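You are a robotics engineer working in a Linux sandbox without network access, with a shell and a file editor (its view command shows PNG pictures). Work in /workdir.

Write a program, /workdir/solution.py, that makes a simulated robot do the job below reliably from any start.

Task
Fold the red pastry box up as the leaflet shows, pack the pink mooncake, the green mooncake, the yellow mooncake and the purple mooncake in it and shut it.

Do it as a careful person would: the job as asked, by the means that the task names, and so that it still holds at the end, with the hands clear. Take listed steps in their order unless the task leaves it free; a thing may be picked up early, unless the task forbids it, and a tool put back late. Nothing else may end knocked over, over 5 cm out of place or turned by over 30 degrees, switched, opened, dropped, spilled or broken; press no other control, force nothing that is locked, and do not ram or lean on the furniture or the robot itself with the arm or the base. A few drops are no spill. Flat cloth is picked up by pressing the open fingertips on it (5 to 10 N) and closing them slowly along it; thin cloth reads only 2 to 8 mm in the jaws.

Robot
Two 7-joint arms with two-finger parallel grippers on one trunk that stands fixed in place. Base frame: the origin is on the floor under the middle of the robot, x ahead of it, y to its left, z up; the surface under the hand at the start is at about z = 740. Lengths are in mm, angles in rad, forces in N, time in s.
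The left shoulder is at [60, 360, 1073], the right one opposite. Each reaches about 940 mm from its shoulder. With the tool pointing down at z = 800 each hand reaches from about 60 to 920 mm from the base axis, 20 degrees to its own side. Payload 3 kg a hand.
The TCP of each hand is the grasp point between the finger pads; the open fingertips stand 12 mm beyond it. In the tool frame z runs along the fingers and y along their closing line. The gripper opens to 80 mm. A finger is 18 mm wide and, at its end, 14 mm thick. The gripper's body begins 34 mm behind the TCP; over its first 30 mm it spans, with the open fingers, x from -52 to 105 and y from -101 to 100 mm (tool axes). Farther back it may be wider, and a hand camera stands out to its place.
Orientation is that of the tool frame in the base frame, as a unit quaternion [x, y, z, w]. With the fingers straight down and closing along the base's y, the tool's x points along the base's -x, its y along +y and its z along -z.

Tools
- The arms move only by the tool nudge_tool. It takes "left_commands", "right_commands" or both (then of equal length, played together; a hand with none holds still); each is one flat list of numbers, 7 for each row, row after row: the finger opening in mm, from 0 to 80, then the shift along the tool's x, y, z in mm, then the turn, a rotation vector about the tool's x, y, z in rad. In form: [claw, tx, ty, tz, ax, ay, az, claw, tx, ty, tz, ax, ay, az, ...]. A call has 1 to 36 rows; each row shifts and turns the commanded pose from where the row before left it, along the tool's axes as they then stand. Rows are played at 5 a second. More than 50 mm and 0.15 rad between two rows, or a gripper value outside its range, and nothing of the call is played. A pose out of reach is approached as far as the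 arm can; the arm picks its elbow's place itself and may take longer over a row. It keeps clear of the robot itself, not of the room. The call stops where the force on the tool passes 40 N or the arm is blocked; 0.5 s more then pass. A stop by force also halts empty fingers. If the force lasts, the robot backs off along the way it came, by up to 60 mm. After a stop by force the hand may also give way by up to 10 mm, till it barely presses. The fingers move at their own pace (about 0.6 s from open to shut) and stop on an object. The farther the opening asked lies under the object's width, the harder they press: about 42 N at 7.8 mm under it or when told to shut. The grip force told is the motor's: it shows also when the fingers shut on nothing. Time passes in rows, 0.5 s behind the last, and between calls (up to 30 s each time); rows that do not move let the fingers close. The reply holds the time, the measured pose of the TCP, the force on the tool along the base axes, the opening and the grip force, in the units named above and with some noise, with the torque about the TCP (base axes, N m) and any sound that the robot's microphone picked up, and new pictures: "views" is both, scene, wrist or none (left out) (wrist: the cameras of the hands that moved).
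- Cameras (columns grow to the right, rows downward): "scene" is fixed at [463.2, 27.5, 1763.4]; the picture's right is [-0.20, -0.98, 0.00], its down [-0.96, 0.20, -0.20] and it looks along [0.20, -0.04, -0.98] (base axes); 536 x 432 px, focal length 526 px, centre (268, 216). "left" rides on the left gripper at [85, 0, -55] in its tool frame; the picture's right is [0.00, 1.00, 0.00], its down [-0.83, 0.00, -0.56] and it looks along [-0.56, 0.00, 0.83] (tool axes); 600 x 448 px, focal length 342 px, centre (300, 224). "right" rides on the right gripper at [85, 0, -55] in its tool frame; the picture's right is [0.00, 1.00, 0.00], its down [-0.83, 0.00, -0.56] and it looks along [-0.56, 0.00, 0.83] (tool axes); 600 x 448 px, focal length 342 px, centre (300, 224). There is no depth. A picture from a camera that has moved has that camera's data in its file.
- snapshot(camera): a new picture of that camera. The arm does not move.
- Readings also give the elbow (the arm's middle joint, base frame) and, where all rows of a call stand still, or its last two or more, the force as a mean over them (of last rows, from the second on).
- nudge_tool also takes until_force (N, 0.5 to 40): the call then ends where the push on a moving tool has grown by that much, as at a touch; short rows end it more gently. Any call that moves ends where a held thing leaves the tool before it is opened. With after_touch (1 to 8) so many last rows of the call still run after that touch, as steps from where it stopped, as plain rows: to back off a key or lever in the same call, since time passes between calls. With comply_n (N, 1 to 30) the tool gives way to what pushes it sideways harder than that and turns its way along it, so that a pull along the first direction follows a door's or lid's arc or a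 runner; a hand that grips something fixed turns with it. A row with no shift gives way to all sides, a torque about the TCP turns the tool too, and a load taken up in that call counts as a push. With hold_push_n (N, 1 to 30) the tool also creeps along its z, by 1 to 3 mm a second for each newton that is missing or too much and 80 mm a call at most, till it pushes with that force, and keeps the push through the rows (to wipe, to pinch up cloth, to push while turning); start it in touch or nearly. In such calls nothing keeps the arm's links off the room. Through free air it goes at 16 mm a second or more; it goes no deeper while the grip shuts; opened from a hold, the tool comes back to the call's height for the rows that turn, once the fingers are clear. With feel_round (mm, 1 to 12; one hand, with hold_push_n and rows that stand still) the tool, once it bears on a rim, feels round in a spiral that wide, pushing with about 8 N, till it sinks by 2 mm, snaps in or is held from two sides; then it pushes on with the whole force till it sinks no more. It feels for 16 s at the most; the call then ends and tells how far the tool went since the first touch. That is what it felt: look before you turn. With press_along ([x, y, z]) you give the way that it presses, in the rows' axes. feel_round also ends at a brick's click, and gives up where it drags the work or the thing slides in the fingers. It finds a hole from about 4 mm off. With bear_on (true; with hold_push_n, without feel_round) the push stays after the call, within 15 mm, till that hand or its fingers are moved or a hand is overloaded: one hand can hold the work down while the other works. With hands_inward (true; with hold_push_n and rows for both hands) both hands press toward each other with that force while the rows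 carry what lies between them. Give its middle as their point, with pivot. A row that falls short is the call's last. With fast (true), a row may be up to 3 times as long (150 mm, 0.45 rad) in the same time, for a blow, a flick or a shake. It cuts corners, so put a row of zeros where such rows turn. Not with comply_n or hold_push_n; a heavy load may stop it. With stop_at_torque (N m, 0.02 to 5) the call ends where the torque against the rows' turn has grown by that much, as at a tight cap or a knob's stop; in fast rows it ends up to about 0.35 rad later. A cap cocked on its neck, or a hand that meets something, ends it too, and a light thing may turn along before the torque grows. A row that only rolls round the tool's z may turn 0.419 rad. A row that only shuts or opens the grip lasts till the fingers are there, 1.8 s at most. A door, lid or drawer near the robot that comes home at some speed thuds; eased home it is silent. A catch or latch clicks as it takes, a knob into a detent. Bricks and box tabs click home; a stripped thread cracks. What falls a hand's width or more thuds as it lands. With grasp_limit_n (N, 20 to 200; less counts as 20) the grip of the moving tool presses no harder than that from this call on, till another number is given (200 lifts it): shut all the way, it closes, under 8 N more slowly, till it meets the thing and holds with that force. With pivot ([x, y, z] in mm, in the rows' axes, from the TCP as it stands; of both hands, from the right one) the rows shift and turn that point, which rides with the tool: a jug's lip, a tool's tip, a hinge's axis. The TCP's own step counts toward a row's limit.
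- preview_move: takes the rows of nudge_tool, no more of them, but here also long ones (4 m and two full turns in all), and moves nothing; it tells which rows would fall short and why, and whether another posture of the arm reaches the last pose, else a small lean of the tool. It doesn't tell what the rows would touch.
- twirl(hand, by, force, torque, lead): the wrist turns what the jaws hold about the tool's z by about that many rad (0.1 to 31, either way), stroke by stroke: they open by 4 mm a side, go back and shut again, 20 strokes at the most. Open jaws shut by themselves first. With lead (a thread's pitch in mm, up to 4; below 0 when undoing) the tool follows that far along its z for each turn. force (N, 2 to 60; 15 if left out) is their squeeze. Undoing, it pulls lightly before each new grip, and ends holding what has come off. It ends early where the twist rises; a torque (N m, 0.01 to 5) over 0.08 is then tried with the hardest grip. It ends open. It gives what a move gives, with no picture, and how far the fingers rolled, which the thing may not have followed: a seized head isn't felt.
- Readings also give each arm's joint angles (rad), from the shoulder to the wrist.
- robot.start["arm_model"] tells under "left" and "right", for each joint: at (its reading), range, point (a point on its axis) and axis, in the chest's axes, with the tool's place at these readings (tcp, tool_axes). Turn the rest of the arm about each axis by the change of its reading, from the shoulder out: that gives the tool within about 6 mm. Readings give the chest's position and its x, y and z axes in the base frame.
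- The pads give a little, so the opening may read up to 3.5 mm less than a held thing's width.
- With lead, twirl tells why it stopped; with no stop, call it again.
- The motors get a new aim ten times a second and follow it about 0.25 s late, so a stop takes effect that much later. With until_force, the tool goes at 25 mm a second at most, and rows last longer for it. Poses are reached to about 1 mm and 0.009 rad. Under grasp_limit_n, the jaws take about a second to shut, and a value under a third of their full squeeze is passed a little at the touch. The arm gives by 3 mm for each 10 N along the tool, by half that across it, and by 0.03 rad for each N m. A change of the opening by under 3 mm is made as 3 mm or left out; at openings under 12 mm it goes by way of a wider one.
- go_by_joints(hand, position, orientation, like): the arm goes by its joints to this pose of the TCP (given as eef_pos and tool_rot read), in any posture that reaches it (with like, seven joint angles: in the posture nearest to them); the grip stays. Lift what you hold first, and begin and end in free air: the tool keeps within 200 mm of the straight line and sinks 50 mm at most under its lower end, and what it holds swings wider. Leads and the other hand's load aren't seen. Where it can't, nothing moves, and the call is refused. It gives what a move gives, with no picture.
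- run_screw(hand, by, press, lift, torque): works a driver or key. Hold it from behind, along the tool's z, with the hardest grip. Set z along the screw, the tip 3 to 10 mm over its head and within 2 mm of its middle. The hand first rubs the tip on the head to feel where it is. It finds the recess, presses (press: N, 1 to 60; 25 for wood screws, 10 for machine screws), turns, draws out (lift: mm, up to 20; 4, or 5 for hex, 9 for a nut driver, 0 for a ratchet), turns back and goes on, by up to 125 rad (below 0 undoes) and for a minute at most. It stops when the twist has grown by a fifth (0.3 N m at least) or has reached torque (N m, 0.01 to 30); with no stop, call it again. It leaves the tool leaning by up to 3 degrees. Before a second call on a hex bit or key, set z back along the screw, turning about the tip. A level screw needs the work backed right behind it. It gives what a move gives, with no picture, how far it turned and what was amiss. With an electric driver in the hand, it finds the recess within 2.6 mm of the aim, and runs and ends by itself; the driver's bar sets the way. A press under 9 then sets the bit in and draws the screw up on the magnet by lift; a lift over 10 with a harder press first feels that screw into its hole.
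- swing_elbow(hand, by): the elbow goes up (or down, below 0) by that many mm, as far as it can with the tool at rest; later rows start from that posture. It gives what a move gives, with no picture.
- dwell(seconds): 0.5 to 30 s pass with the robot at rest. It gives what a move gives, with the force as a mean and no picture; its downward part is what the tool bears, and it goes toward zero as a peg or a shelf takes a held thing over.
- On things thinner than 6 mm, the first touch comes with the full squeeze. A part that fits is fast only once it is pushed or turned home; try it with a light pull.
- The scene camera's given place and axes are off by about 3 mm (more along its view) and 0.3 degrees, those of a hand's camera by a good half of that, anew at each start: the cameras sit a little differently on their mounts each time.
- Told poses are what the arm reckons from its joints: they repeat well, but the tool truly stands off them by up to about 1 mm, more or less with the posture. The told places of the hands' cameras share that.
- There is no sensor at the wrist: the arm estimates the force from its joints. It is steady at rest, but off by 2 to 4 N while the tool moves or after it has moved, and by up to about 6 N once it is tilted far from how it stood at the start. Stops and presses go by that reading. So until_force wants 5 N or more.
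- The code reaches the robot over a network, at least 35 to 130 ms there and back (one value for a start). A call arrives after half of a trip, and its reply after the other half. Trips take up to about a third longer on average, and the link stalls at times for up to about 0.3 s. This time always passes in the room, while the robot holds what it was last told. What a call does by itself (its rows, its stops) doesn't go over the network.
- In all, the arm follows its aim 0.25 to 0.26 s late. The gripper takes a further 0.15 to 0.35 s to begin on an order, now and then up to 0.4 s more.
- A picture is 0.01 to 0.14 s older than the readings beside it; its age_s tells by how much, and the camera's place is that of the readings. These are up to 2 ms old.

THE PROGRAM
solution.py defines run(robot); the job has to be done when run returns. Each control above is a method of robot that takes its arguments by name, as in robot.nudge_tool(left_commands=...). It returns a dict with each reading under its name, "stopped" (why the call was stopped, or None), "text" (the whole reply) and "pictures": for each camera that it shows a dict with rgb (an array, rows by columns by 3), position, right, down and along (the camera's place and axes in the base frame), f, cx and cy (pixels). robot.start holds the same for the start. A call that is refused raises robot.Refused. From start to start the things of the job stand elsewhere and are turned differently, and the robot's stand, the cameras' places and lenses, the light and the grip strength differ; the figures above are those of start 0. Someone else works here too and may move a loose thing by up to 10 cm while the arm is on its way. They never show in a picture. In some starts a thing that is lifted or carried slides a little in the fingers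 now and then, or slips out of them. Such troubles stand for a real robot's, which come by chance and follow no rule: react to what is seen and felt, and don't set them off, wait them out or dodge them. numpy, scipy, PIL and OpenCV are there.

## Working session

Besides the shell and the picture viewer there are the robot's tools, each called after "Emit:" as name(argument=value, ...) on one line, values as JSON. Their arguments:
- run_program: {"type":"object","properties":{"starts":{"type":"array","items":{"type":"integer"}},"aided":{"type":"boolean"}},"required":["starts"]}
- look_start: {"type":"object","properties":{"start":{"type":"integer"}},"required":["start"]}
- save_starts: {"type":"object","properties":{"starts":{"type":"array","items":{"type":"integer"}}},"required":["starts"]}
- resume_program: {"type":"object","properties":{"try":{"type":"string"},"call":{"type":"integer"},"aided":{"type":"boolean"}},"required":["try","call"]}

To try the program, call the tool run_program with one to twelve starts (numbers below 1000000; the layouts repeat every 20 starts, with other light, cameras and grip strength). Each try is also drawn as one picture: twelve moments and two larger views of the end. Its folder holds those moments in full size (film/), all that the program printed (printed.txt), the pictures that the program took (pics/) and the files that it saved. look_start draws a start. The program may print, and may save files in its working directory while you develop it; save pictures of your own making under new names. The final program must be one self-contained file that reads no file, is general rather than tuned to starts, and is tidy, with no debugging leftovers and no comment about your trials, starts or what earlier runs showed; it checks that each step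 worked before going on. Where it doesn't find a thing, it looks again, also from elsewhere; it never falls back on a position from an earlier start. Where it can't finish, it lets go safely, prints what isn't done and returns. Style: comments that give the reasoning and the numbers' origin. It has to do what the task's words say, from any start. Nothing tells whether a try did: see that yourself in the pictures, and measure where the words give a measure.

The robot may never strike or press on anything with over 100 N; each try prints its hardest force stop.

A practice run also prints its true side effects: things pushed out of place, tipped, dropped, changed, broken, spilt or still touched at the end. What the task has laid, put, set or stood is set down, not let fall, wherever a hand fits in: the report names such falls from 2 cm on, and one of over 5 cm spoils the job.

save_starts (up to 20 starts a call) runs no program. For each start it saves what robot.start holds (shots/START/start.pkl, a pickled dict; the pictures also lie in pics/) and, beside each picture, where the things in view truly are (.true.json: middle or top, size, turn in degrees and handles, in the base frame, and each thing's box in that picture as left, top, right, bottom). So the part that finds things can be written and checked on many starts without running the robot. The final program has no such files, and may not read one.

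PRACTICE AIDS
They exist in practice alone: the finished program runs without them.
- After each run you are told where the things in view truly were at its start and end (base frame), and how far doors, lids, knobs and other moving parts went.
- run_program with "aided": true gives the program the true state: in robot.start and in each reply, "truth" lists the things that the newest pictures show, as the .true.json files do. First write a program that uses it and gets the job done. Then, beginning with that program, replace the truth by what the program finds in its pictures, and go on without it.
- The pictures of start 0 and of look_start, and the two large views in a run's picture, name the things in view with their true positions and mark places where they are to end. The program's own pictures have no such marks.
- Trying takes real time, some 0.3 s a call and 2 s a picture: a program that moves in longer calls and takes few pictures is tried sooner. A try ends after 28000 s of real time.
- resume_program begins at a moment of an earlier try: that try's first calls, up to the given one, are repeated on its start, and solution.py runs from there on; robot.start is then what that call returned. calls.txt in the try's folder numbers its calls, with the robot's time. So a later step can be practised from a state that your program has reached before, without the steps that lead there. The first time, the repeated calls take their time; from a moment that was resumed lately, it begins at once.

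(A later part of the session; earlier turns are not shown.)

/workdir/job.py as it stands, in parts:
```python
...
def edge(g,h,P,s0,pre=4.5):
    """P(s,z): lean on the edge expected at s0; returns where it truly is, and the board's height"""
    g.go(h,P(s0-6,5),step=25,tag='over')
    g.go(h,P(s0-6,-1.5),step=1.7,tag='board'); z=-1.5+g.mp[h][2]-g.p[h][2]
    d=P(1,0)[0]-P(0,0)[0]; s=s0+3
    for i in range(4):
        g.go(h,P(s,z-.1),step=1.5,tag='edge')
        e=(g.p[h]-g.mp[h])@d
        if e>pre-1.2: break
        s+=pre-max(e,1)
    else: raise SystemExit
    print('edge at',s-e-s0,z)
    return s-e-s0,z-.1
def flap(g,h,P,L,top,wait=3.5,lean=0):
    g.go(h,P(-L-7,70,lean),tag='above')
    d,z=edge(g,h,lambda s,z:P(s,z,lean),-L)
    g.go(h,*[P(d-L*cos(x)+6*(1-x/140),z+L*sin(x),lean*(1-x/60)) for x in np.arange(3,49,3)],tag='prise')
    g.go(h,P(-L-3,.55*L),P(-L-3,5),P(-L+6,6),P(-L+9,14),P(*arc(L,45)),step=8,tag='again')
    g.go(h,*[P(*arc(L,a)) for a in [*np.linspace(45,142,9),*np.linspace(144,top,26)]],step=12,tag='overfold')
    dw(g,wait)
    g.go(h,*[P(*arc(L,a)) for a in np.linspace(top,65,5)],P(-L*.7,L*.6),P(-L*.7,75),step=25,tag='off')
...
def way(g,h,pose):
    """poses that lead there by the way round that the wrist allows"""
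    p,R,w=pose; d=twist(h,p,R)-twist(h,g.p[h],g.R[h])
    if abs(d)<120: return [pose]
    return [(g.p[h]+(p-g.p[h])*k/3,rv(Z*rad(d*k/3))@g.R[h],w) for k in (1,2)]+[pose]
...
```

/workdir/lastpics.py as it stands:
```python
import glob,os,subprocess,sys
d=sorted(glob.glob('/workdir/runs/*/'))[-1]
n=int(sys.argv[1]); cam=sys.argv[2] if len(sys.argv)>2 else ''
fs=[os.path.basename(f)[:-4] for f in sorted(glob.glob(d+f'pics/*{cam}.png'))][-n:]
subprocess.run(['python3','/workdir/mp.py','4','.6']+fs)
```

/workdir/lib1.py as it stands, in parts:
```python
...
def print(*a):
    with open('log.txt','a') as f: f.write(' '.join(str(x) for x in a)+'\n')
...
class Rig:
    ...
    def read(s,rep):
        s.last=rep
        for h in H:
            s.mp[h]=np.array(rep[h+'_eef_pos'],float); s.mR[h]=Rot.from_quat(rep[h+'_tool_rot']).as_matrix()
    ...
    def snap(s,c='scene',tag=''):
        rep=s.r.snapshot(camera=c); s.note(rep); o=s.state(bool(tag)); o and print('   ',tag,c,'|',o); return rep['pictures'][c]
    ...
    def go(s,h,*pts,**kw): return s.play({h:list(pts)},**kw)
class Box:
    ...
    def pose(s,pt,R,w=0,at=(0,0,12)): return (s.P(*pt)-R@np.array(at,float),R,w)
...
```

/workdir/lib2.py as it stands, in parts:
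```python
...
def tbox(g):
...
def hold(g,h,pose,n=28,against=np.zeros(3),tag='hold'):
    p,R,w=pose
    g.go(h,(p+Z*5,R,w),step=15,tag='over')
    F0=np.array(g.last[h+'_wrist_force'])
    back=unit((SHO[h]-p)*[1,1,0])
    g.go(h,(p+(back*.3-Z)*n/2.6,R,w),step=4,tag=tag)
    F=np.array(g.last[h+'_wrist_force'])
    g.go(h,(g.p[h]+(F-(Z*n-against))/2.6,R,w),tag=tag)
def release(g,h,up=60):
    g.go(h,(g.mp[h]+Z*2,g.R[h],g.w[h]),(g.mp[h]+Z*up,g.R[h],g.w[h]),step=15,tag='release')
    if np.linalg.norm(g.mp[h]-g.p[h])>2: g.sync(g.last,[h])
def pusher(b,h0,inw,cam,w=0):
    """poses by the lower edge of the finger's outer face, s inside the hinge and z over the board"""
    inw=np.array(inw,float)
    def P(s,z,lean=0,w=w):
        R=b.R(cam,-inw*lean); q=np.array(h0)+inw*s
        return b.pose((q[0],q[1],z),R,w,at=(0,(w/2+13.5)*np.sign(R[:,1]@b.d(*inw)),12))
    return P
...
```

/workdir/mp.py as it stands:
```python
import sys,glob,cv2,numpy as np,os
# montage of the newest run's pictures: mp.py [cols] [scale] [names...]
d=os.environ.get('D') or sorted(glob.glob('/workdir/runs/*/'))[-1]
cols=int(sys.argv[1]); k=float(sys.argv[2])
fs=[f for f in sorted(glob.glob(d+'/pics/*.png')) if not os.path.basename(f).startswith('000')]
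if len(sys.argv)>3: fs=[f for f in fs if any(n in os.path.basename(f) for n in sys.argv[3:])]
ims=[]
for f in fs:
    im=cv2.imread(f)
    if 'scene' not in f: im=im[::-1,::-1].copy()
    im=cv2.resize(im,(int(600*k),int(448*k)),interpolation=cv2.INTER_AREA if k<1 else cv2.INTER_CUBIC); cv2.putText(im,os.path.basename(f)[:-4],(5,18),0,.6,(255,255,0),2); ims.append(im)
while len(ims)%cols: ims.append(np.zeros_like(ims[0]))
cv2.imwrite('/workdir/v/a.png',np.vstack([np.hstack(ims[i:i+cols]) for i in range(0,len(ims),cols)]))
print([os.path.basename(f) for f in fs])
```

Emit:
resume_program(try="024_start3", call=102, aided=true)

```text
start 3: the program ran to its end; ended at 189 s after 12 calls; force stops 0; side effects: pastry box left side is still touched; picture: runs/025_start3/film.png
truly, at the start (base frame, mm): red pastry box middle [587.0, 116.0, 750.0], turned 180.0 degrees; pink mooncake middle [513.0, 362.0, 760.0], turned 149.0 degrees; red pastry box inside top [587.0, 114.0, 752.0], turned 180.0 degrees; green mooncake middle [546.0, -371.0, 757.0], turned -61.0 degrees; yellow mooncake middle [737.0, 293.0, 760.0], turned -5.0 degrees; purple mooncake middle [748.0, -278.0, 759.0], turned -95.0 degrees; red pastry box lid flap middle [585.0, -194.0, 750.0], turned to 0.0 degrees (shut 90.0, open 0.0); red pastry box right lid wing middle [493.0, -98.0, 750.0], turned to 0.0 degrees (shut 90.0, open 0.0); red pastry box lid middle [585.0, -95.0, 750.0], turned to 0.0 degrees (shut 90.0, open 0.0); red pastry box left lid wing middle [678.0, -99.0, 750.0], turned to 0.0 degrees (shut 90.0, open 0.0); red pastry box right back ear middle [483.0, 9.0, 750.0], turned to 0.0 degrees (shut 90.0, open 0.0); red pastry box back wall middle [586.0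, 8.0, 750.0], turned to -0.0 degrees (shut 90.0, open 0.0); red pastry box right front ear middle [484.0, 224.0, 750.0], turned to -0.0 degrees (shut 90.0, open 0.0); maple pastry board middle [586.0, 22.0, 744.0], turned -90.0 degrees; red pastry box inner wall middle [588.0, 283.0, 750.0], turned to 0.0 degrees (shut 90.0, open 0.0); red pastry box wall top middle [588.0, 254.0, 750.0], turned to 0.0 degrees (shut 90.0, open 0.0)
truly, at the end (base frame, mm): red pastry box middle [549.0, 111.0, 750.0], turned 179.0 degrees; red pastry box inside top [549.0, 110.0, 752.0], turned 179.0 degrees; green mooncake middle [546.0, -372.0, 757.0], turned -61.0 degrees; yellow mooncake middle [737.0, 293.0, 760.0], turned -5.0 degrees; purple mooncake middle [750.0, -278.0, 759.0], turned -96.0 degrees; red pastry box wall top middle [551.0, 190.0, 805.0], turned to 69.6 degrees (shut 90.0, open 0.0); red pastry box left back ear middle [596.0, 27.0, 777.0], turned to 80.7 degrees (shut 90.0, open 0.0); red pastry box inner wall middle [551.0, 186.0, 780.0], turned to 108.8 degrees (shut 90.0, open 0.0); red pastry box front wall middle [551.0, 193.0, 777.0], turned to 89.8 degrees (shut 90.0, open 0.0); red pastry box left side middle [626.0, 110.0, 777.0], turned to 89.6 degrees (shut 90.0, open 0.0); red pastry box right front ear middle [504.0, 190.0, 777.0], turned to 89.6 degrees (shut 90.0, open 0.0); maple pastry board middle [586.0, 22.0, 744.0], turned -90.0 degrees; red pastry box back wall middle [547.0, 3.0, 751.0], turned to 0.4 degrees (shut 90.0, open 0.0); red pastry box right side middle [473.0, 113.0, 777.0], turned to 90.5 degrees (shut 90.0, open 0.0); red pastry box right back ear middle [501.0, 29.0, 777.0], turned to 80.2 degrees (shut 90.0, open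 0.0); red pastry box left lid wing middle [638.0, -105.0, 751.0], turned to 0.1 degrees (shut 90.0, open 0.0)
truly, parts that move: red pastry box lid flap turns from 90 (shut) to 0 (open) degrees: 0 at the start, 0 to 0 on the way, 0 at the end; red pastry box right lid wing turns from 90 (shut) to 0 (open) degrees: 0 at the start, 0 to 0 on the way, 0 at the end; red pastry box lid turns from 90 (shut) to 0 (open) degrees: 0 at the start, 0 to 0 on the way, 0 at the end; red pastry box left lid wing turns from 90 (shut) to 0 (open) degrees: 0 at the start, 0 to 0.1 on the way, 0.1 at the end; red pastry box right back ear turns from 90 (shut) to 0 (open) degrees: 0 at the start, 0 to 86.6 on the way, 80.2 at the end; red pastry box back wall turns from 90 (shut) to 0 (open) degrees: -0 at the start, -0.4 to 0.4 on the way, 0.4 at the end; red pastry box right front ear turns from 90 (shut) to 0 (open) degrees: -0 at the start, -0 to 95.9 on the way, 89.6 at the end; red pastry box inner wall turns from 90 (shut) to 0 (open) degrees: 0 at the start, 0 to 109.1 on the way, 108.8 at the end
```

```bash
cd /workdir; W=400 ./lg; python3 lastpics.py 8
```

```text
/workdir/runs/025_start3/
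down t=179 l e0,1,-1 F1,-1,3 w40.5,0.5 (r d[0.  0.1 0. ] F[-0.8 -3.5 22.4]) | IW=50 WT=98 FW=90 rFE=91 lFE=90 rBE=80 lBE=81 rS=90 lS=90 box=548,109,750,180,t0
close t=181 l e0,1,-2 F2,-4,-1 w27.3,1.7 (r d[0.4 0.4 0. ] F[ 0.1 -3.1 21.8]) | IW=61
close t=182 l e0,2,-1 F-1,2,1 (r d[ 0.5  0.8 -0.4] F[ 1.7 -3.  21.9]) | IW=95 WT=74 box=549,111,750,179,t0
close t=184 l e0,3,-1 F-1,4,2 (r d[ 0.5  0.8 -0.3] F[ 2.  -2.9 21.4]) | IW=109 WT=71
dwell t=187 -1,4,2 2,-3,21 | 
t: 186.9
left_eef_pos: [550.0, 189.4, 774.4]
left_tool_rot: [0.01, 1.0, 0.001, 0.002]
left_wrist_force: [-0.9, 3.6, 1.8]
left_mean force: [-0.75, 3.81, 1.96]
left_moment: [-0.1, -0.23, -0.1]
left_width: 9.2
left_grasp_force: 21.0
left_joint angles: [0.403, 0.49, -0.058, 2.3, 0.07, 0.351, 0.267]
left_elbow: [266.0, 278.1, 1313.1]
right_eef_pos: [624.1, 46.5, 818.2]
right_tool_rot: [-0.66, 0.668, 0.239, 0.247]
right_wrist_force: [2.2, -2.8, 21.4]
right_mean force: [2.09, -2.84, 21.43]
right_moment: [0.02, 0.02, 0.07]
right_width: 0.0
right_grasp_force: 14.9
right_joint angles: [0.031, 0.833, 0.607, 1.826, 0.642, 0.328, -1.745]
right_elbow: [338.0, -304.0, 1235.0]
chest position: [-0.3, 0.1, 1073.0]
chest axes: [[1.0, 0.0, 0.0005], [0.0, 1.0, 0.0], [-0.0005, 0.0, 1.0]]
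open t=189 l e0,1,-2 F0,0,-2 w24.3,0.2 (r d[ 0.4  0.8 -0.3] F[ 1.9 -2.6 20.3]) | WT=70
['132_left.png', '134_left.png', '136_left.png', '138_left.png', '142_left.png', '143_scene.png']
```

```bash
cd /workdir; tail -7 runs/025_start3/calls.txt; cat > solution.py <<'E'
import sys
sys.path.insert(0,'/workdir')
from job import *
def run(robot):
    g=Rig(robot); F='left'; L='right'; b=Box([549,111],179); g.goon=1; g.other=1; g.snap(F,'s')
    R=b.R((-1,0)); sg=np.sign(R[:,1]@b.v)
    for z in (12,9,6,3,0):
        g.go(F,b.pose((0,-78,z),R,0),step=1.5,tag='down'); g.snap(F)
        print([l for l in g.last['text'].split('\n') if not l.startswith(('left','right','chest','t:'))])
    g.go(F,*[b.pose((0,-78,14),R,24)]*4,b.pose((0,-78,90),R,24),tag='open'); g.snap(F); g.snap()
E
```

```text
108 182.5 s snapshot
109 184.2 s nudge_tool
110 184.3 s snapshot
111 186.9 s dwell
112 188.6 s nudge_tool
113 188.7 s snapshot
114 188.7 s snapshot
```

Emit:
resume_program(try="025_start3", call=110, aided=true)

```text
start 3: the program ran to its end; ended at 191 s after 14 calls; force stops 0; side effects: pastry box left side is still touched; picture: runs/026_start3/film.png
truly, at the start (base frame, mm): red pastry box middle [587.0, 116.0, 750.0], turned 180.0 degrees; pink mooncake middle [513.0, 362.0, 760.0], turned 149.0 degrees; red pastry box inside top [587.0, 114.0, 752.0], turned 180.0 degrees; green mooncake middle [546.0, -371.0, 757.0], turned -61.0 degrees; yellow mooncake middle [737.0, 293.0, 760.0], turned -5.0 degrees; purple mooncake middle [748.0, -278.0, 759.0], turned -95.0 degrees; red pastry box lid flap middle [585.0, -194.0, 750.0], turned to 0.0 degrees (shut 90.0, open 0.0); red pastry box right lid wing middle [493.0, -98.0, 750.0], turned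 to 0.0 degrees (shut 90.0, open 0.0); red pastry box lid middle [585.0, -95.0, 750.0], turned to 0.0 degrees (shut 90.0, open 0.0); red pastry box left lid wing middle [678.0, -99.0, 750.0], turned to 0.0 degrees (shut 90.0, open 0.0); red pastry box right back ear middle [483.0, 9.0, 750.0], turned to 0.0 degrees (shut 90.0, open 0.0); red pastry box back wall middle [586.0, 8.0, 750.0], turned to -0.0 degrees (shut 90.0, open 0.0); red pastry box right front ear middle [484.0, 224.0, 750.0], turned to -0.0 degrees (shut 90.0, open 0.0); maple pastry board middle [586.0, 22.0, 744.0], turned -90.0 degrees; red pastry box inner wall middle [588.0, 283.0, 750.0], turned to 0.0 degrees (shut 90.0, open 0.0); red pastry box wall top middle [588.0, 254.0, 750.0], turned to 0.0 degrees (shut 90.0, open 0.0)
truly, at the end (base frame, mm): red pastry box middle [549.0, 111.0, 751.0], turned 179.0 degrees; red pastry box inside top [549.0, 109.0, 752.0], turned 179.0 degrees; green mooncake middle [546.0, -372.0, 757.0], turned -61.0 degrees; yellow mooncake middle [737.0, 293.0, 760.0], turned -5.0 degrees; purple mooncake middle [750.0, -278.0, 759.0], turned -96.0 degrees; red pastry box wall top middle [551.0, 189.0, 804.0], turned to 80.6 degrees (shut 90.0, open 0.0); red pastry box left back ear middle [596.0, 27.0, 777.0], turned to 80.7 degrees (shut 90.0, open 0.0); red pastry box inner wall middle [551.0, 186.0, 778.0], turned to 98.5 degrees (shut 90.0, open 0.0); red pastry box front wall middle [551.0, 193.0, 777.0], turned to 89.6 degrees (shut 90.0, open 0.0); red pastry box left side middle [626.0, 110.0, 777.0], turned to 90.1 degrees (shut 90.0, open 0.0); maple pastry board middle [586.0, 22.0, 744.0], turned -90.0 degrees; red pastry box right front ear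 middle [504.0, 190.0, 777.0], turned to 89.6 degrees (shut 90.0, open 0.0); red pastry box back wall middle [548.0, 3.0, 751.0], turned to 0.4 degrees (shut 90.0, open 0.0); red pastry box right side middle [473.0, 112.0, 777.0], turned to 90.5 degrees (shut 90.0, open 0.0); red pastry box right back ear middle [501.0, 29.0, 777.0], turned to 80.2 degrees (shut 90.0, open 0.0); red pastry box left lid wing middle [638.0, -105.0, 751.0], turned to 0.1 degrees (shut 90.0, open 0.0)
truly, parts that move: red pastry box lid flap turns from 90 (shut) to 0 (open) degrees: 0 at the start, 0 to 0 on the way, 0 at the end; red pastry box right lid wing turns from 90 (shut) to 0 (open) degrees: 0 at the start, 0 to 0 on the way, 0 at the end; red pastry box lid turns from 90 (shut) to 0 (open) degrees: 0 at the start, 0 to 0 on the way, 0 at the end; red pastry box left lid wing turns from 90 (shut) to 0 (open) degrees: 0 at the start, 0 to 0.1 on the way, 0.1 at the end; red pastry box right back ear turns from 90 (shut) to 0 (open) degrees: 0 at the start, 0 to 80.3 on the way, 80.2 at the end; red pastry box back wall turns from 90 (shut) to 0 (open) degrees: -0 at the start, -0 to 0.4 on the way, 0.4 at the end; red pastry box right front ear turns from 90 (shut) to 0 (open) degrees: -0 at the start, -0 to 91.9 on the way, 89.6 at the end; red pastry box inner wall turns from 90 (shut) to 0 (open) degrees: 0 at the start, 0 to 109.1 on the way, 98.5 at the end
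```

```bash
cd /workdir; W=400 ./lg; python3 lastpics.py 8
```

```text
/workdir/runs/026_start3/
    s left | IW=109 WT=71 FW=90 rFE=90 rBE=80 lBE=81 rS=90 lS=90 box=549,111,750,179,t0
down t=185 l e0,0,2 F-2,5,5 (r d[0. 0. 0.] F[ 2.2 -2.9 21.3]) | 
[]
down t=186 l e0,0,4 F-4,6,13 (r d[0. 0. 0.] F[ 2.5 -2.6 21. ]) | 
[]
down t=187 l e0,0,7 F-6,7,19 (r d[-0.3  0.   0. ] F[ 2.2 -2.9 20.9]) | IW=104 WT=76
[]
down t=188 l e0,0,8 F-6,6,23 (r d[-0.3 -0.1  0. ] F[ 2.3 -2.7 20.8]) heard=click, click | IW=100 WT=80
['heard: click, click']
down t=189 l e0,0,11 F-8,8,28 (r d[-0.2 -0.1  0. ] F[ 2.7 -2.8 20.5]) | 
[]
open t=191 l e0,-1,-1 F1,0,-2 w24.3,0.0 (r d[-0.2 -0.1  0. ] F[ 1.5 -3.4 20.3]) | IW=98
['141_left.png', '143_left.png', '145_left.png', '148_left.png', '150_left.png', '152_left.png', '154_left.png', '155_scene.png']
```

```bash
cd /workdir; python3 mp.py 2 1.2 154_left 155_scene; cat runs/026_start3/calls.txt | tail -5; python3 - <<'E'
import json
for t in json.load(open('/workdir/shots/3/pics/000_scene.true.json')) if 0 else []: print(t)
E
ls shots/3 shots/3/pics; cat tr.py lay.py
```

```text
['154_left.png', '155_scene.png']
120 189.4 s nudge_tool
121 189.4 s snapshot
122 191.2 s nudge_tool
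123 191.2 s snapshot
124 191.3 s snapshot
shots/3:
pics
start.pkl

shots/3/pics:
000_left.json
000_left.png
000_left.true.json
000_right.json
000_right.png
000_right.true.json
000_scene.json
000_scene.png
000_scene.true.json
import json,pickle,numpy as np
def truth(s):
    T={}
    for c in('scene','left','right'):
        for t in json.load(open(f'shots/{s}/pics/000_{c}.true.json'))['things']:
            T.setdefault(t['name'].replace('red pastry box','B'),t)
    return T
def L(s): return pickle.load(open(f'shots/{s}/start.pkl','rb'))
if __name__=='__main__':
  for s in range(20):
    T=truth(s); d=L(s)
    b=T['B']
    print(s,b['centre'],b['size'],b['yaw'],b['foot_top_z'],T['B inside']['size'],'| cam',d['pictures']['scene']['position'],d['pictures']['scene']['f'],d['pictures']['scene']['rgb'].shape, d['pictures']['left']['f'])
    print('    ',[(k[:3],T[k]['centre'],T[k]['size'][0],T[k]['size'][2]) for k in T if 'moon' in k])
    print('    ',d['left_eef_pos'],d['right_eef_pos'],d['left_tool_rot'],d['chest position'])
from tr import *
import sys
sys.path.insert(0,'.')
from lib1 import Box
np.set_printoptions(precision=0,suppress=True,linewidth=200)
for s in range(20):
    T=truth(s); t=T['B']; b=Box(t['centre'],t['yaw'])
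    uv=lambda p:np.array([(np.array(p)-b.o)@b.u,(np.array(p)-b.o)@b.v])
    bd=T.get('maple pastry board'); lf=T.get('pastry box leaflet')
    print(s,t['centre'][:2],t['yaw'],*(('board',uv(bd['centre']),(bd['yaw']-t['yaw'])%180-90) if bd else ()),*(('leaf',uv(lf['centre']),lf['size'],lf['yaw']) if lf else ()),' '.join(k[0:2]+str(uv(T[k]['centre']))+(f"t{T[k]['tilt']}" if T[k]['tilt'] else '')+f"z{T[k]['centre'][2]-749:.0f}" for k in T if 'moon' in k and 'goal' not in k))
```

View /workdir/v/a.png

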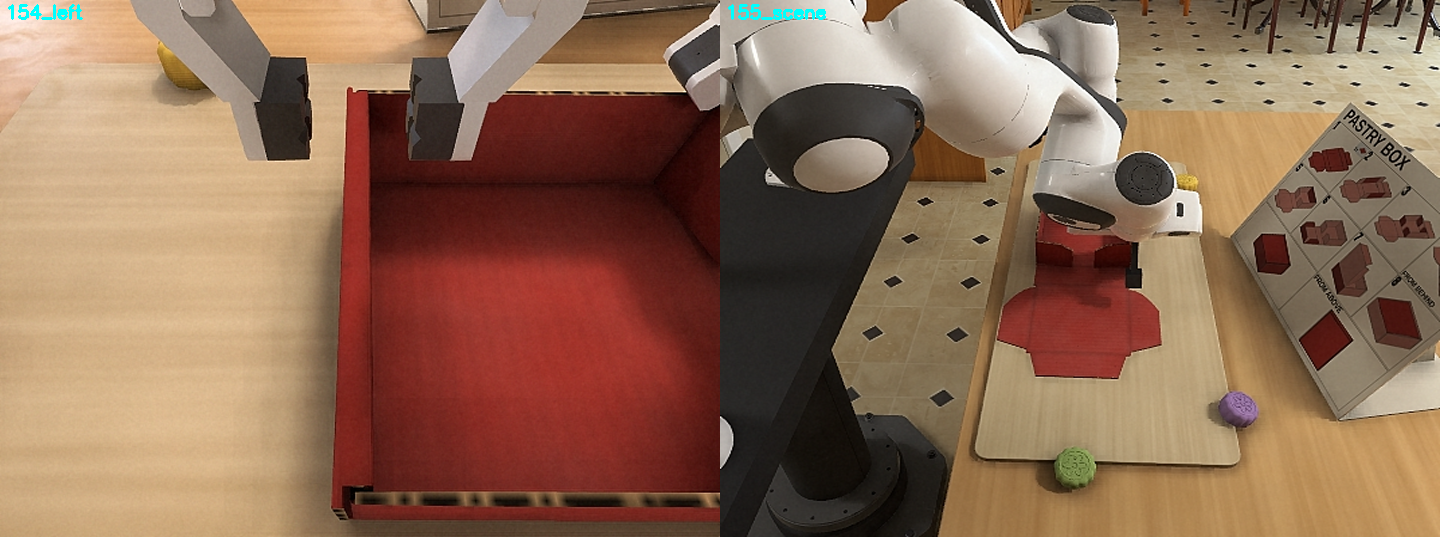

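```bash
cd /workdir; python3 lay.py | cut -c1-230; cat >> job.py <<'E'
def wings(g):
    g.snap(); b=tbox(g); F,L=b.F,b.L
    Rh=b.R((0,1),(0,25))
    g.go(L,*way(g,L,b.pose((0,313,90),Rh,80)),tag='above')
    hold(g,L,b.pose((0,313,3),Rh,80),28,-4*b.u)
    P=pusher(b,(-72,193),(1,0),(0,-1))
    g.go(F,*way(g,F,P(-50,80)),tag='above')
    flap(g,F,P,43,170,3); g.snap(F)
    flap(g,F,pusher(b,(72,193),(-1,0),(0,-1)),43,170,3,lean=-6); g.snap(F); g.snap()
    release(g,L,80)
E
cat > solution.py <<'E'
import sys
sys.path.insert(0,'/workdir')
from job import *
def run(robot):
    g=Rig(robot); F='left'; L='right'; b=Box([549,110],179); g.snap(F,'s')
    R=b.R((-1,0))
    g.go(F,b.pose((0,-78,15),R,30),tag='down')
    g.go(F,b.pose((0,-78,-2),R,30),step=2,tag='press'); g.snap(F)
    g.go(F,b.pose((0,-78,90),R,0),tag='open'); g.snap(F)
    release(g,L,120)
    wings(g)
E
```

```text
0 [637.0, -46.0] -17.0 pi[-218.  372.]z11 gr[  92. -229.]z11 ye[ -0. 421.]z11 pu[ 189. -176.]z11
1 [600.0, 194.0] 180.0 pi[ -76. -253.]z11 gr[-40. 473.]z11 ye[ 180. -164.]t13z7 pu[107. 450.]z11
2 [512.0, 59.0] 179.0 pi[  13. -301.]t15z8 gr[-71. 438.]z11 ye[  92. -303.]t15z8 pu[114. 329.]z11
3 [587.0, 116.0] 180.0 board [-1. 94.] 0.0 pi[ -74. -246.]z11 gr[-41. 487.]t15z8 ye[ 150. -177.]z11 pu[161. 394.]t22z10
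4 [607.0, 71.0] -179.0 pi[ -17. -302.]t14z7 gr[-86. 437.]z11 ye[ 119. -186.]z11 pu[120. 433.]z11
5 [562.0, 80.0] -179.0 pi[ -38. -228.]z11 gr[ 29. 371.]z11 ye[258. -99.]z2 pu[129. 415.]z11
6 [691.0, -56.0] 7.0 pi[-15. 381.]z11 gr[ -69. -256.]z11 ye[150. 351.]z11 pu[  56. -256.]z11
7 [615.0, 104.0] 179.0 pi[ -88. -251.]z11 gr[ 38. 472.]z11 ye[  52. -265.]z11 pu[144. 324.]z11
8 [600.0, 194.0] 180.0 pi[ -67. -268.]z11 gr[-71. 403.]z11 ye[ 167. -228.]t20z9 pu[178. 395.]t13z7
9 [562.0, 203.0] -179.0 board [-1. 94.] 0.0 pi[-101. -258.]z11 gr[-27. 451.]z11 ye[ 106. -241.]z11 pu[ 49. 374.]z11
10 [514.0, 243.0] 179.0 pi[ -89. -292.]t21z10 gr[-64. 458.]z11 ye[ 157. -184.]z11 pu[ 65. 451.]z11
11 [592.0, 276.0] 179.0 pi[-102. -253.]z11 gr[ 11. 480.]t21z10 ye[ 140. -191.]z11 pu[164. 427.]t22z10
12 [480.0, 186.0] 180.0 pi[ -25. -298.]t16z8 gr[-93. 368.]z11 ye[ 169. -210.]t19z9 pu[155. 185.]z11
13 [511.0, 96.0] 169.0 board [ 20. 146.] 13.0 leaf [359.  94.] [420.0, 193.0, 265.0] -77.0 pi[-157. -198.]z11 gr[-17. 447.]z11 ye[ 104. -257.]t14z8 pu[224. 487.]z11
14 [562.0, 101.0] 175.0 pi[-100. -273.]z11 ye[ 125. -258.]z11 pu[191. 365.]z11
15 [642.0, 33.0] -180.0 pi[  46. -257.]z11 gr[ 41. 481.]t20z9 ye[ 148. -263.]z11 pu[123. 480.]t20z10
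16 [535.0, 159.0] -178.0 pi[ -67. -234.]z11 gr[-92. 403.]z11 ye[ 138. -182.]z11 pu[ 72. 445.]z11
17 [500.0, -10.0] -178.0 board [-0. 94.] 0.0 pi[ -52. -301.]t15z8 gr[-53. 382.]z11 ye[ 135. -228.]z11 pu[135. 343.]z11
18 [541.0, 82.0] -180.0 leaf [297. 162.] [420.0, 193.0, 265.0] -89.0 pi[ -18. -293.]t20z9 gr[-31. 454.]z11 ye[ 292. -257.]z2 pu[110. 456.]z11
19 [548.0, 89.0] 25.0 pi[112. 382.]z11 gr[-194. -217.]z11 ye[194.  92.]z11 pu[   9. -284.]z11
```

Emit:
resume_program(try="026_start3", call=123, aided=true)

```text
start 3: the program ran to its end; ended at 205 s after 13 calls; force stops 1, the hardest at 45 N; side effects: pastry box front is still touched; pastry box inner is still touched; pastry box flap is still touched; picture: runs/027_start3/film.png
truly, at the start (base frame, mm): red pastry box middle [587.0, 116.0, 750.0], turned 180.0 degrees; pink mooncake middle [513.0, 362.0, 760.0], turned 149.0 degrees; red pastry box inside top [587.0, 114.0, 752.0], turned 180.0 degrees; green mooncake middle [546.0, -371.0, 757.0], turned -61.0 degrees; yellow mooncake middle [737.0, 293.0, 760.0], turned -5.0 degrees; purple mooncake middle [748.0, -278.0, 759.0], turned -95.0 degrees; red pastry box lid flap middle [585.0, -194.0, 750.0], turned to 0.0 degrees (shut 90.0, open 0.0); red pastry box right lid wing middle [493.0, -98.0, 750.0], turned to 0.0 degrees (shut 90.0, open 0.0); red pastry box lid middle [585.0, -95.0, 750.0], turned to 0.0 degrees (shut 90.0, open 0.0); red pastry box left lid wing middle [678.0, -99.0, 750.0], turned to 0.0 degrees (shut 90.0, open 0.0); red pastry box right back ear middle [483.0, 9.0, 750.0], turned to 0.0 degrees (shut 90.0, open 0.0); red pastry box back wall middle [586.0, 8.0, 750.0], turned to -0.0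 degrees (shut 90.0, open 0.0); red pastry box right front ear middle [484.0, 224.0, 750.0], turned to -0.0 degrees (shut 90.0, open 0.0); maple pastry board middle [586.0, 22.0, 744.0], turned -90.0 degrees; red pastry box inner wall middle [588.0, 283.0, 750.0], turned to 0.0 degrees (shut 90.0, open 0.0); red pastry box wall top middle [588.0, 254.0, 750.0], turned to 0.0 degrees (shut 90.0, open 0.0)
truly, at the end (base frame, mm): red pastry box middle [551.0, 111.0, 819.0], turned 178.0 degrees; red pastry box inside top [551.0, 109.0, 820.0], turned 178.0 degrees; green mooncake middle [546.0, -372.0, 757.0], turned -61.0 degrees; yellow mooncake middle [737.0, 293.0, 760.0], turned -5.0 degrees; purple mooncake middle [750.0, -278.0, 759.0], turned -96.0 degrees; red pastry box inner wall middle [554.0, 185.0, 848.0], turned to 90.1 degrees (shut 90.0, open 0.0); red pastry box front wall middle [554.0, 191.0, 848.0], turned to 89.5 degrees (shut 90.0, open 0.0); red pastry box wall top middle [554.0, 187.0, 874.0], turned to 90.4 degrees (shut 90.0, open 0.0); red pastry box lid flap middle [538.0, -191.0, 757.0], turned to 0.6 degrees (shut 90.0, open 0.0); red pastry box right front ear middle [506.0, 190.0, 848.0], turned to 89.6 degrees (shut 90.0, open 0.0); red pastry box right side middle [474.0, 113.0, 845.0], turned to 89.3 degrees (shut 90.0, open 0.0); red pastry box left side middle [627.0, 106.0, 845.0], turned to 89.2 degrees (shut 90.0, open 0.0); red pastry box lid middle [542.0, -96.0, 784.0], turned to -5.9 degrees (shut 90.0, open 0.0); red pastry box right lid wing middle [449.0, -96.0, 783.0], turned to 0.1 degrees (shut 90.0, open 0.0); red pastry box left lid wing middle [634.0, -104.0, 784.0], turned to 1.3 degrees (shut 90.0, open 0.0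); red pastry box left back ear middle [595.0, 25.0, 843.0], turned to 80.4 degrees (shut 90.0, open 0.0)
truly, parts that move: red pastry box lid flap turns from 90 (shut) to 0 (open) degrees: 0 at the start, 0 to 0.6 on the way, 0.6 at the end; red pastry box right lid wing turns from 90 (shut) to 0 (open) degrees: 0 at the start, 0 to 0.1 on the way, 0.1 at the end; red pastry box lid turns from 90 (shut) to 0 (open) degrees: 0 at the start, -5.9 to 0 on the way, -5.9 at the end; red pastry box left lid wing turns from 90 (shut) to 0 (open) degrees: 0 at the start, 0 to 5.7 on the way, 1.3 at the end; red pastry box right back ear turns from 90 (shut) to 0 (open) degrees: 0 at the start, 0 to 80.8 on the way, 80.3 at the end; red pastry box back wall turns from 90 (shut) to 0 (open) degrees: -0 at the start, -8.5 to 19.2 on the way, -8.5 at the end; red pastry box right front ear turns from 90 (shut) to 0 (open) degrees: -0 at the start, -0 to 90 on the way, 89.6 at the end; red pastry box inner wall turns from 90 (shut) to 0 (open) degrees: 0 at the start, 0 to 109 on the way, 90.1 at the end
```

```bash
cd /workdir; ./lg; python3 lastpics.py 8
```

```text
/workdir/runs/027_start3/
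    s left | IW=98 WT=81 FW=90 rFE=90 rBE=80 lBE=81 rS=90 lS=90 box=549,111,751,179,t0
down t=193 l e0,0,-1 F-1,0,-2 w30.5,0.1 | 
press t=195 l e1,-1,12 F-10,1,30 w30.5,0.1 | IW=89 WT=90
open t=196 l e0,-1,-1 F1,-4,-8 | lW=6 BW=19 box=534,117,804,-176,t31
release t=199 r e-2,1,-10 F0,0,-2 | BW=2 box=535,110,821,179,t30
above t=201 r e0,0,-1 F0,0,1 | lW=1 LID=-3
over t=203 r e0,1,1 F0,1,8 | LID=-6 box=546,110,817,175,t2
hold t=204 r e4,2,16 F4,0,6 STOP stopped in row 5 (right hand): the force on the tool passed its limit at 45 N (the readings are from after the | box=551,111,819,178,t2
     scene | BW=-8
['155_left.png', '156_left.png', '160_left.png', '162_left.png', '164_scene.png', '168_scene.png', '169_right.png']
```

```bash
cd /workdir; sed -i 's/b.pose((0,-78,90),R,0),tag=.open./b.pose((0,-78,90),R,30),tag="open"/' solution.py; cat solution.py | tail -4
```

```text
    g.go(F,b.pose((0,-78,-2),R,30),step=2,tag='press'); g.snap(F)
    g.go(F,b.pose((0,-78,90),R,30),tag="open"); g.snap(F)
    release(g,L,120)
    wings(g)
```

Emit:
resume_program(try="026_start3", call=123, aided=true)

```text
start 3: the program ran to its end; ended at 244 s after 30 calls; force stops 0; side effects: pastry box flap is still touched; pastry box left dust is still touched; picture: runs/028_start3/film.png
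truly, at the start (base frame, mm): red pastry box middle [587.0, 116.0, 750.0], turned 180.0 degrees; pink mooncake middle [513.0, 362.0, 760.0], turned 149.0 degrees; red pastry box inside top [587.0, 114.0, 752.0], turned 180.0 degrees; green mooncake middle [546.0, -371.0, 757.0], turned -61.0 degrees; yellow mooncake middle [737.0, 293.0, 760.0], turned -5.0 degrees; purple mooncake middle [748.0, -278.0, 759.0], turned -95.0 degrees; red pastry box lid flap middle [585.0, -194.0, 750.0], turned to 0.0 degrees (shut 90.0, open 0.0); red pastry box right lid wing middle [493.0, -98.0, 750.0], turned to 0.0 degrees (shut 90.0, open 0.0); red pastry box lid middle [585.0, -95.0, 750.0], turned to 0.0 degrees (shut 90.0, open 0.0); red pastry box left lid wing middle [678.0, -99.0, 750.0], turned to 0.0 degrees (shut 90.0, open 0.0); red pastry box right back ear middle [483.0, 9.0, 750.0], turned to 0.0 degrees (shut 90.0, open 0.0); red pastry box back wall middle [586.0, 8.0, 750.0], turned to -0.0 degrees (shut 90.0, open 0.0); red pastry box right front ear middle [484.0, 224.0, 750.0], turned to -0.0 degrees (shut 90.0, open 0.0); maple pastry board middle [586.0, 22.0, 744.0], turned -90.0 degrees; red pastry box inner wall middle [588.0, 283.0, 750.0], turned to 0.0 degrees (shut 90.0, open 0.0); red pastry box wall top middle [588.0, 254.0, 750.0], turned to 0.0 degrees (shut 90.0, open 0.0)
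truly, at the end (base frame, mm): red pastry box middle [605.0, 96.0, 750.0], turned 169.0 degrees; red pastry box inside top [605.0, 94.0, 752.0], turned 169.0 degrees; green mooncake middle [546.0, -373.0, 757.0], turned -61.0 degrees; yellow mooncake middle [738.0, 293.0, 760.0], turned -5.0 degrees; purple mooncake middle [751.0, -278.0, 759.0], turned -96.0 degrees; red pastry box lid flap middle [545.0, -208.0, 750.0], turned to -0.0 degrees (shut 90.0, open 0.0); red pastry box left lid wing middle [654.0, -133.0, 750.0], turned to 0.0 degrees (shut 90.0, open 0.0); red pastry box left back ear middle [635.0, 5.0, 777.0], turned to 80.4 degrees (shut 90.0, open 0.0); red pastry box lid middle [564.0, -111.0, 750.0], turned to 0.0 degrees (shut 90.0, open 0.0); red pastry box back wall middle [584.0, -10.0, 750.0], turned to -0.0 degrees (shut 90.0, open 0.0); maple pastry board middle [587.0, 22.0, 744.0], turned -90.0 degrees; red pastry box right lid wing middle [473.0, -97.0, 756.0], turned to 15.4 degrees (shut 90.0, open 0.0); red pastry box right back ear middle [542.0, 23.0, 777.0], turned to 80.2 degrees (shut 90.0, open 0.0); red pastry box right side middle [530.0, 111.0, 777.0], turned to 90.5 degrees (shut 90.0, open 0.0); red pastry box inner wall middle [619.0, 169.0, 777.0], turned to 89.5 degrees (shut 90.0, open 0.0); pastry box leaflet middle [934.0, -58.0, 873.0], turned -80.0 degrees
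truly, parts that move: red pastry box lid flap turns from 90 (shut) to 0 (open) degrees: 0 at the start, 0 to 2.7 on the way, -0 at the end; red pastry box right lid wing turns from 90 (shut) to 0 (open) degrees: 0 at the start, 0 to 24.7 on the way, 15.4 at the end; red pastry box lid turns from 90 (shut) to 0 (open) degrees: 0 at the start, -3.5 to 0 on the way, 0 at the end; red pastry box left lid wing turns from 90 (shut) to 0 (open) degrees: 0 at the start, 0 to 0.1 on the way, 0 at the end; red pastry box right back ear turns from 90 (shut) to 0 (open) degrees: 0 at the start, 0 to 80.2 on the way, 80.2 at the end; red pastry box back wall turns from 90 (shut) to 0 (open) degrees: -0 at the start, -1.7 to 0.4 on the way, -0 at the end; red pastry box right front ear turns from 90 (shut) to 0 (open) degrees: -0 at the start, -0 to 90 on the way, 89.6 at the end; red pastry box inner wall turns from 90 (shut) to 0 (open) degrees: 0 at the start, 0 to 98.5 on the way, 89.5 at the end
```

```bash
cd /workdir; ./lg; python3 lastpics.py 8
```

```text
/workdir/runs/028_start3/
    s left | IW=98 WT=81 FW=90 rFE=90 rBE=80 lBE=81 rS=90 lS=90 box=549,111,751,179,t0
down t=193 l e0,0,-1 F-1,0,-1 w30.5,0.0 | 
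press t=195 l e1,-2,12 F-10,1,28 w30.5,0.0 | IW=90 WT=90
open t=196 l e0,-1,0 F0,0,-1 w30.5,0.1 | 
release t=199 r e-2,1,-10 F1,-1,-2 | 
above t=201 r e0,0,-1 F1,-1,1 | 
over t=203 r e0,0,-1 F1,0,1 | 
hold t=204 r e3,1,14 F-1,4,39 | 
hold t=205 r e5,0,10 F4,0,28 | 
above t=208 l e0,0,-2 F1,2,-1 | 
above t=209 l e-1,0,-1 F1,0,0 | 
over t=210 l e-1,0,-2 F1,0,-1 | 
board t=211 l e-1,0,-2 F1,1,-1 | 
edge t=213 l e-7,0,0 F-16,4,9 | 
edge at -4.2316098351676885 -3.7000000000000455
prise t=217 l e-5,2,-3 F-11,6,-2 | rW=25 FL=3 LID=-4 BW=-2 box=560,109,754,177,t2
again t=220 l e-3,0,-3 F-4,0,-4 | rW=20 FL=1 LID=-2 box=560,109,752,177,t1
overfold t=227 l e-1,0,-1 F-1,1,1 | rW=11 LID=-0 BW=-0 box=608,95,751,168,t0
dwell t=231 -2,1,1 4,-2,28 | 
off t=233 l e-1,1,-1 F1,-1,-2 | rW=15
above t=236 l e-1,-1,-1 F-1,1,-2 | box=606,95,751,169,t0
over t=237 l e-1,-1,-1 F0,0,0 | 
board t=238 l e-1,-1,4 F-2,2,8 | 
edge t=240 l e1,-1,1 F4,0,3 | 
edge t=242 l e1,-1,1 F5,1,3 | 
edge t=243 l e1,-1,1 F4,1,3 | 
edge t=244 l e1,0,1 F4,1,3 | 
['156_left.png', '157_left.png', '160_left.png', '162_left.png', '164_scene.png', '181_left.png']
```

```bash
cd /workdir; cat vis0.py; python3 - <<'E'
import cv2,numpy as np
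ims=[cv2.resize(cv2.imread(f'shots/{s}/pics/000_scene.png'),(536,432)) for s in (0,6,13,19,15,12)]
for im,s in zip(ims,(0,6,13,19,15,12)): cv2.putText(im,str(s),(5,20),0,.7,(255,255,0),2)
cv2.imwrite('v/a.png',np.vstack([np.hstack(ims[:3]),np.hstack(ims[3:])]))
E
```

```text
import numpy as np, cv2, pickle
def proj(pic,P):
    d=np.asarray(P,float)-pic['position']; z=d@pic['along']
    return np.stack([pic['cx']+pic['f']*(d@pic['right'])/z,pic['cy']+pic['f']*(d@pic['down'])/z],-1)
def ortho(pic,o,eu,ev,ur,vr,k=3):
    u=np.arange(ur[0],ur[1],1/k); v=np.arange(vr[0],vr[1],1/k)
    P=np.asarray(o,float)+u[:,None,None]*np.asarray(eu,float)+v[None,:,None]*np.asarray(ev,float)
    q=proj(pic,P).astype(np.float32)-0.5
    return cv2.remap(pic['rgb'][:,:,::-1].copy(),q[...,0],q[...,1],cv2.INTER_CUBIC)
def grid(im,ur,vr,k,st=20):
    for u in range(int(np.ceil(ur[0]/st))*st,ur[1],st):
        y=int((u-ur[0])*k); cv2.line(im,(0,y),(12,y),(255,255,0),1); cv2.putText(im,str(u),(14,y+4),0,.4,(255,255,0),1)
        for v in range(int(np.ceil(vr[0]/st))*st,vr[1],st): cv2.circle(im,(int((v-vr[0])*k),y),1,(255,255,0),-1)
    for v in range(int(np.ceil(vr[0]/st))*st,vr[1],st):
        x=int((v-vr[0])*k); cv2.putText(im,str(v),(x-12,12),0,.4,(255,255,0),1)
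    return im
```

View /workdir/v/a.png

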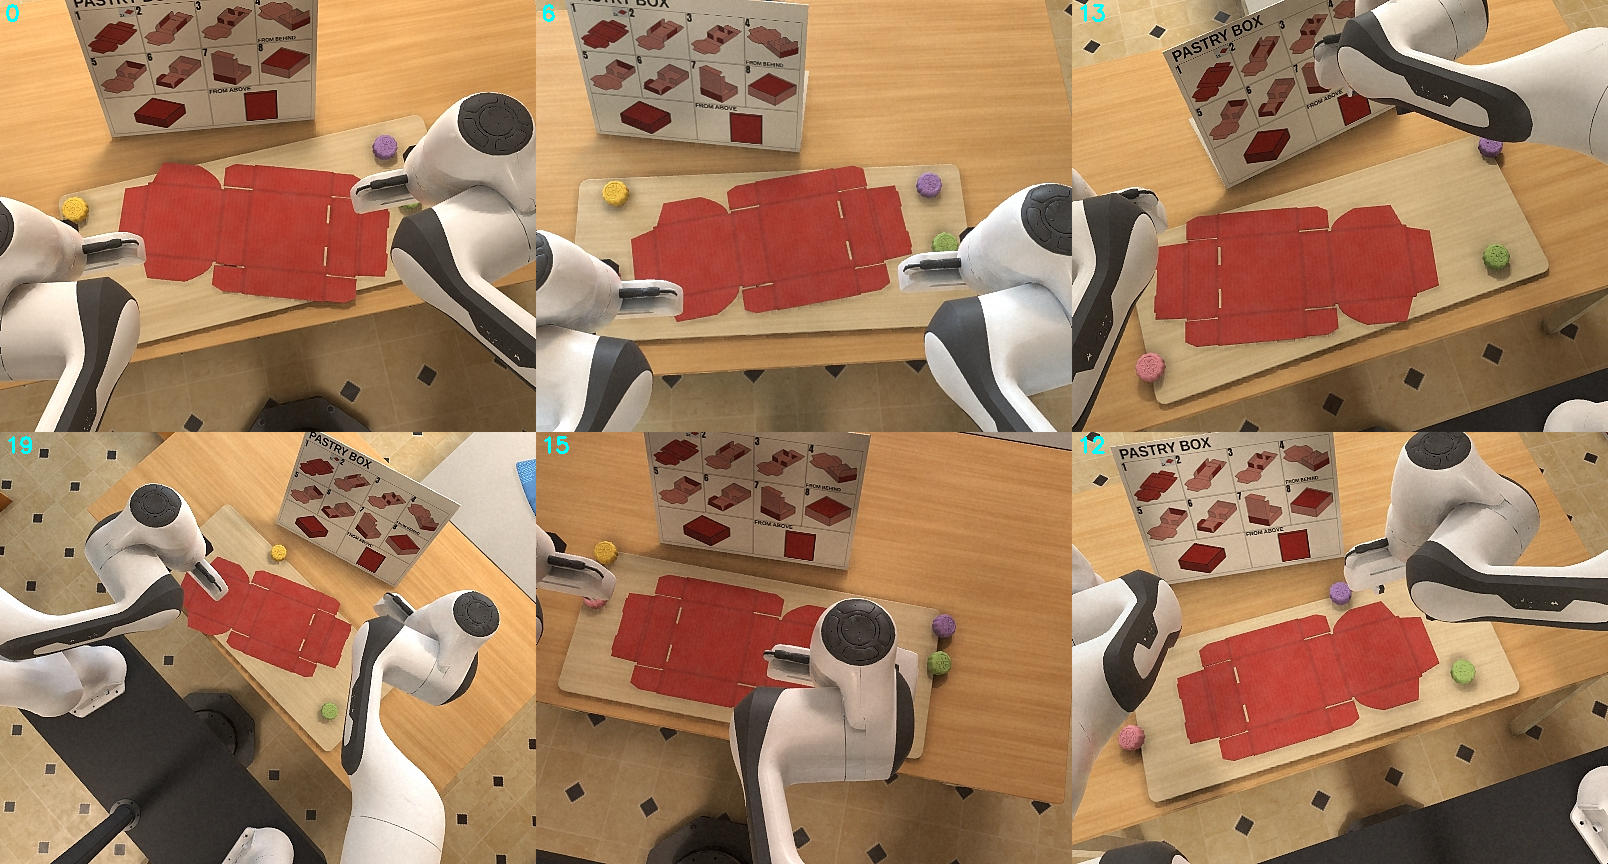

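```bash
cd /workdir; python3 - <<'E'
s=open('job.py').read()
s=s.replace("""z=-1.5+g.mp[h][2]-g.p[h][2]
""","""e=g.mp[h][2]-g.p[h][2]; z=-1.5+e
    if z<-1.3:
        z=-.3-e; g.go(h,P(s0-6,z),step=1.7,tag='no board')
""")
s+='''
def lidflap(g,top=172):
    g.snap(); b=tbox(g); F,L=b.F,b.L
    Rh=b.R((0,-1))
    g.go(F,*way(g,F,b.pose((0,148,90),Rh,80)),tag='above')
    hold(g,F,b.pose((0,148,3),Rh,80),26,4*b.v)
    def P(s,z,lean=0):
        lean=np.clip((s+15)*.8,0,28)
        return b.pose((0,287.6-s,z),b.R((0,1),(0,lean)),0,at=(-9,0,12))
    g.go(L,*way(g,L,P(-50,80)),tag='above')
    flap(g,L,P,43.4,top,3); g.snap(L); g.snap()
    release(g,F,80)
'''
open('job.py','w').write(s)
E
grep -n "" runs/028_start3/calls.txt | sed -n '123,136p'; cat > solution.py <<'E'
import sys
sys.path.insert(0,'/workdir')
from job import *
def run(robot):
    g=Rig(robot); g.other=1
    wings(g); lidflap(g)
E
```

```text
123:123 191.2 s snapshot
124:124 191.3 s snapshot
125:125 192.8 s nudge_tool
126:126 195.1 s nudge_tool
127:127 195.2 s snapshot
128:128 196.3 s nudge_tool
129:129 196.4 s snapshot
130:130 198.8 s nudge_tool
131:131 198.8 s snapshot
132:132 200.8 s nudge_tool
133:133 202.6 s nudge_tool
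134:134 204.2 s nudge_tool
135:135 204.9 s nudge_tool
136:136 208.1 s nudge_tool
```

Emit:
resume_program(try="028_start3", call=130, aided=true)

```text
start 3: the program ran to its end; ended at 204 s after 6 calls; force stops 1, the hardest at 40 N; side effects: pastry box flap is still touched; picture: runs/029_start3/film.png
truly, at the start (base frame, mm): red pastry box middle [587.0, 116.0, 750.0], turned 180.0 degrees; pink mooncake middle [513.0, 362.0, 760.0], turned 149.0 degrees; red pastry box inside top [587.0, 114.0, 752.0], turned 180.0 degrees; green mooncake middle [546.0, -371.0, 757.0], turned -61.0 degrees; yellow mooncake middle [737.0, 293.0, 760.0], turned -5.0 degrees; purple mooncake middle [748.0, -278.0, 759.0], turned -95.0 degrees; red pastry box lid flap middle [585.0, -194.0, 750.0], turned to 0.0 degrees (shut 90.0, open 0.0); red pastry box right lid wing middle [493.0, -98.0, 750.0], turned to 0.0 degrees (shut 90.0, open 0.0); red pastry box lid middle [585.0, -95.0, 750.0], turned to 0.0 degrees (shut 90.0, open 0.0); red pastry box left lid wing middle [678.0, -99.0, 750.0], turned to 0.0 degrees (shut 90.0, open 0.0); red pastry box right back ear middle [483.0, 9.0, 750.0], turned to 0.0 degrees (shut 90.0, open 0.0); red pastry box back wall middle [586.0, 8.0, 750.0], turned to -0.0 degrees (shut 90.0, open 0.0); red pastry box right front ear middle [484.0, 224.0, 750.0], turned to -0.0 degrees (shut 90.0, open 0.0); maple pastry board middle [586.0, 22.0, 744.0], turned -90.0 degrees; red pastry box inner wall middle [588.0, 283.0, 750.0], turned to 0.0 degrees (shut 90.0, open 0.0); red pastry box wall top middle [588.0, 254.0, 750.0], turned to 0.0 degrees (shut 90.0, open 0.0)
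truly, at the end (base frame, mm): red pastry box middle [548.0, 110.0, 750.0], turned 179.0 degrees; pink mooncake middle [514.0, 362.0, 760.0], turned 149.0 degrees; red pastry box inside top [548.0, 109.0, 752.0], turned 179.0 degrees; green mooncake middle [546.0, -372.0, 757.0], turned -61.0 degrees; yellow mooncake middle [737.0, 293.0, 760.0], turned -5.0 degrees; purple mooncake middle [750.0, -278.0, 759.0], turned -96.0 degrees; red pastry box lid flap middle [542.0, -199.0, 750.0], turned to 0.1 degrees (shut 90.0, open 0.0); red pastry box wall top middle [550.0, 189.0, 804.0], turned to 89.7 degrees (shut 90.0, open 0.0); red pastry box inner wall middle [550.0, 185.0, 777.0], turned to 89.5 degrees (shut 90.0, open 0.0); red pastry box front wall middle [550.0, 192.0, 777.0], turned to 89.5 degrees (shut 90.0, open 0.0); red pastry box right front ear middle [503.0, 190.0, 777.0], turned to 89.6 degrees (shut 90.0, open 0.0); red pastry box lid middle [544.0, -101.0, 751.0], turned to -0.3 degrees (shut 90.0, open 0.0); red pastry box left side middle [624.0, 109.0, 777.0], turned to 90.6 degrees (shut 90.0, open 0.0); red pastry box right side middle [472.0, 112.0, 777.0], turned to 90.5 degrees (shut 90.0, open 0.0); red pastry box left lid wing middle [636.0, -106.0, 751.0], turned to 0.1 degrees (shut 90.0, open 0.0); red pastry box right lid wing middle [452.0, -102.0, 751.0], turned to 0.1 degrees (shut 90.0, open 0.0)
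truly, parts that move: red pastry box lid flap turns from 90 (shut) to 0 (open) degrees: 0 at the start, 0 to 0.1 on the way, 0.1 at the end; red pastry box right lid wing turns from 90 (shut) to 0 (open) degrees: 0 at the start, 0 to 0.1 on the way, 0.1 at the end; red pastry box lid turns from 90 (shut) to 0 (open) degrees: 0 at the start, -0.4 to 0 on the way, -0.3 at the end; red pastry box left lid wing turns from 90 (shut) to 0 (open) degrees: 0 at the start, 0 to 0.1 on the way, 0.1 at the end; red pastry box right back ear turns from 90 (shut) to 0 (open) degrees: 0 at the start, 0 to 80.2 on the way, 80.2 at the end; red pastry box back wall turns from 90 (shut) to 0 (open) degrees: -0 at the start, -0 to 0.4 on the way, 0.3 at the end; red pastry box right front ear turns from 90 (shut) to 0 (open) degrees: -0 at the start, -0 to 90 on the way, 89.6 at the end; red pastry box inner wall turns from 90 (shut) to 0 (open) degrees: 0 at the start, 0 to 98.5 on the way, 89.5 at the end
```

```bash
cd /workdir; ./lg; python3 lastpics.py 8
```

```text
/workdir/runs/029_start3/
     scene | IW=90 WT=90 FW=90 rFE=90 rBE=80 lBE=81 rS=90 lS=91 box=548,111,750,179,t0
above t=201 r e0,0,-1 F1,-1,1 | 
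over t=202 r e0,0,-1 F2,-1,2 | 
hold t=204 r e3,1,15 F3,-2,5 STOP stopped in row 5 (right hand): the force on the tool passed its limit at 40 N (the readings are from after the | 
['165_scene.png', '169_scene.png', '170_right.png']
```

```bash
cd /workdir; sed -i 's|g.go(h,(p+(back\*.3-Z)\*n/2.6,R,w),step=4,tag=tag)|g.go(h,(p+(back*.3-Z)*n/2.6*.6,R,w),step=4,tag=tag)|' lib2.py; grep -n "2.6" lib2.py
```

```text
21:    g.go(h,(p+(back*.3-Z)*n/2.6*.6,R,w),step=4,tag=tag)
23:    g.go(h,(g.p[h]+(F-(Z*n-against))/2.6,R,w),tag=tag)
```

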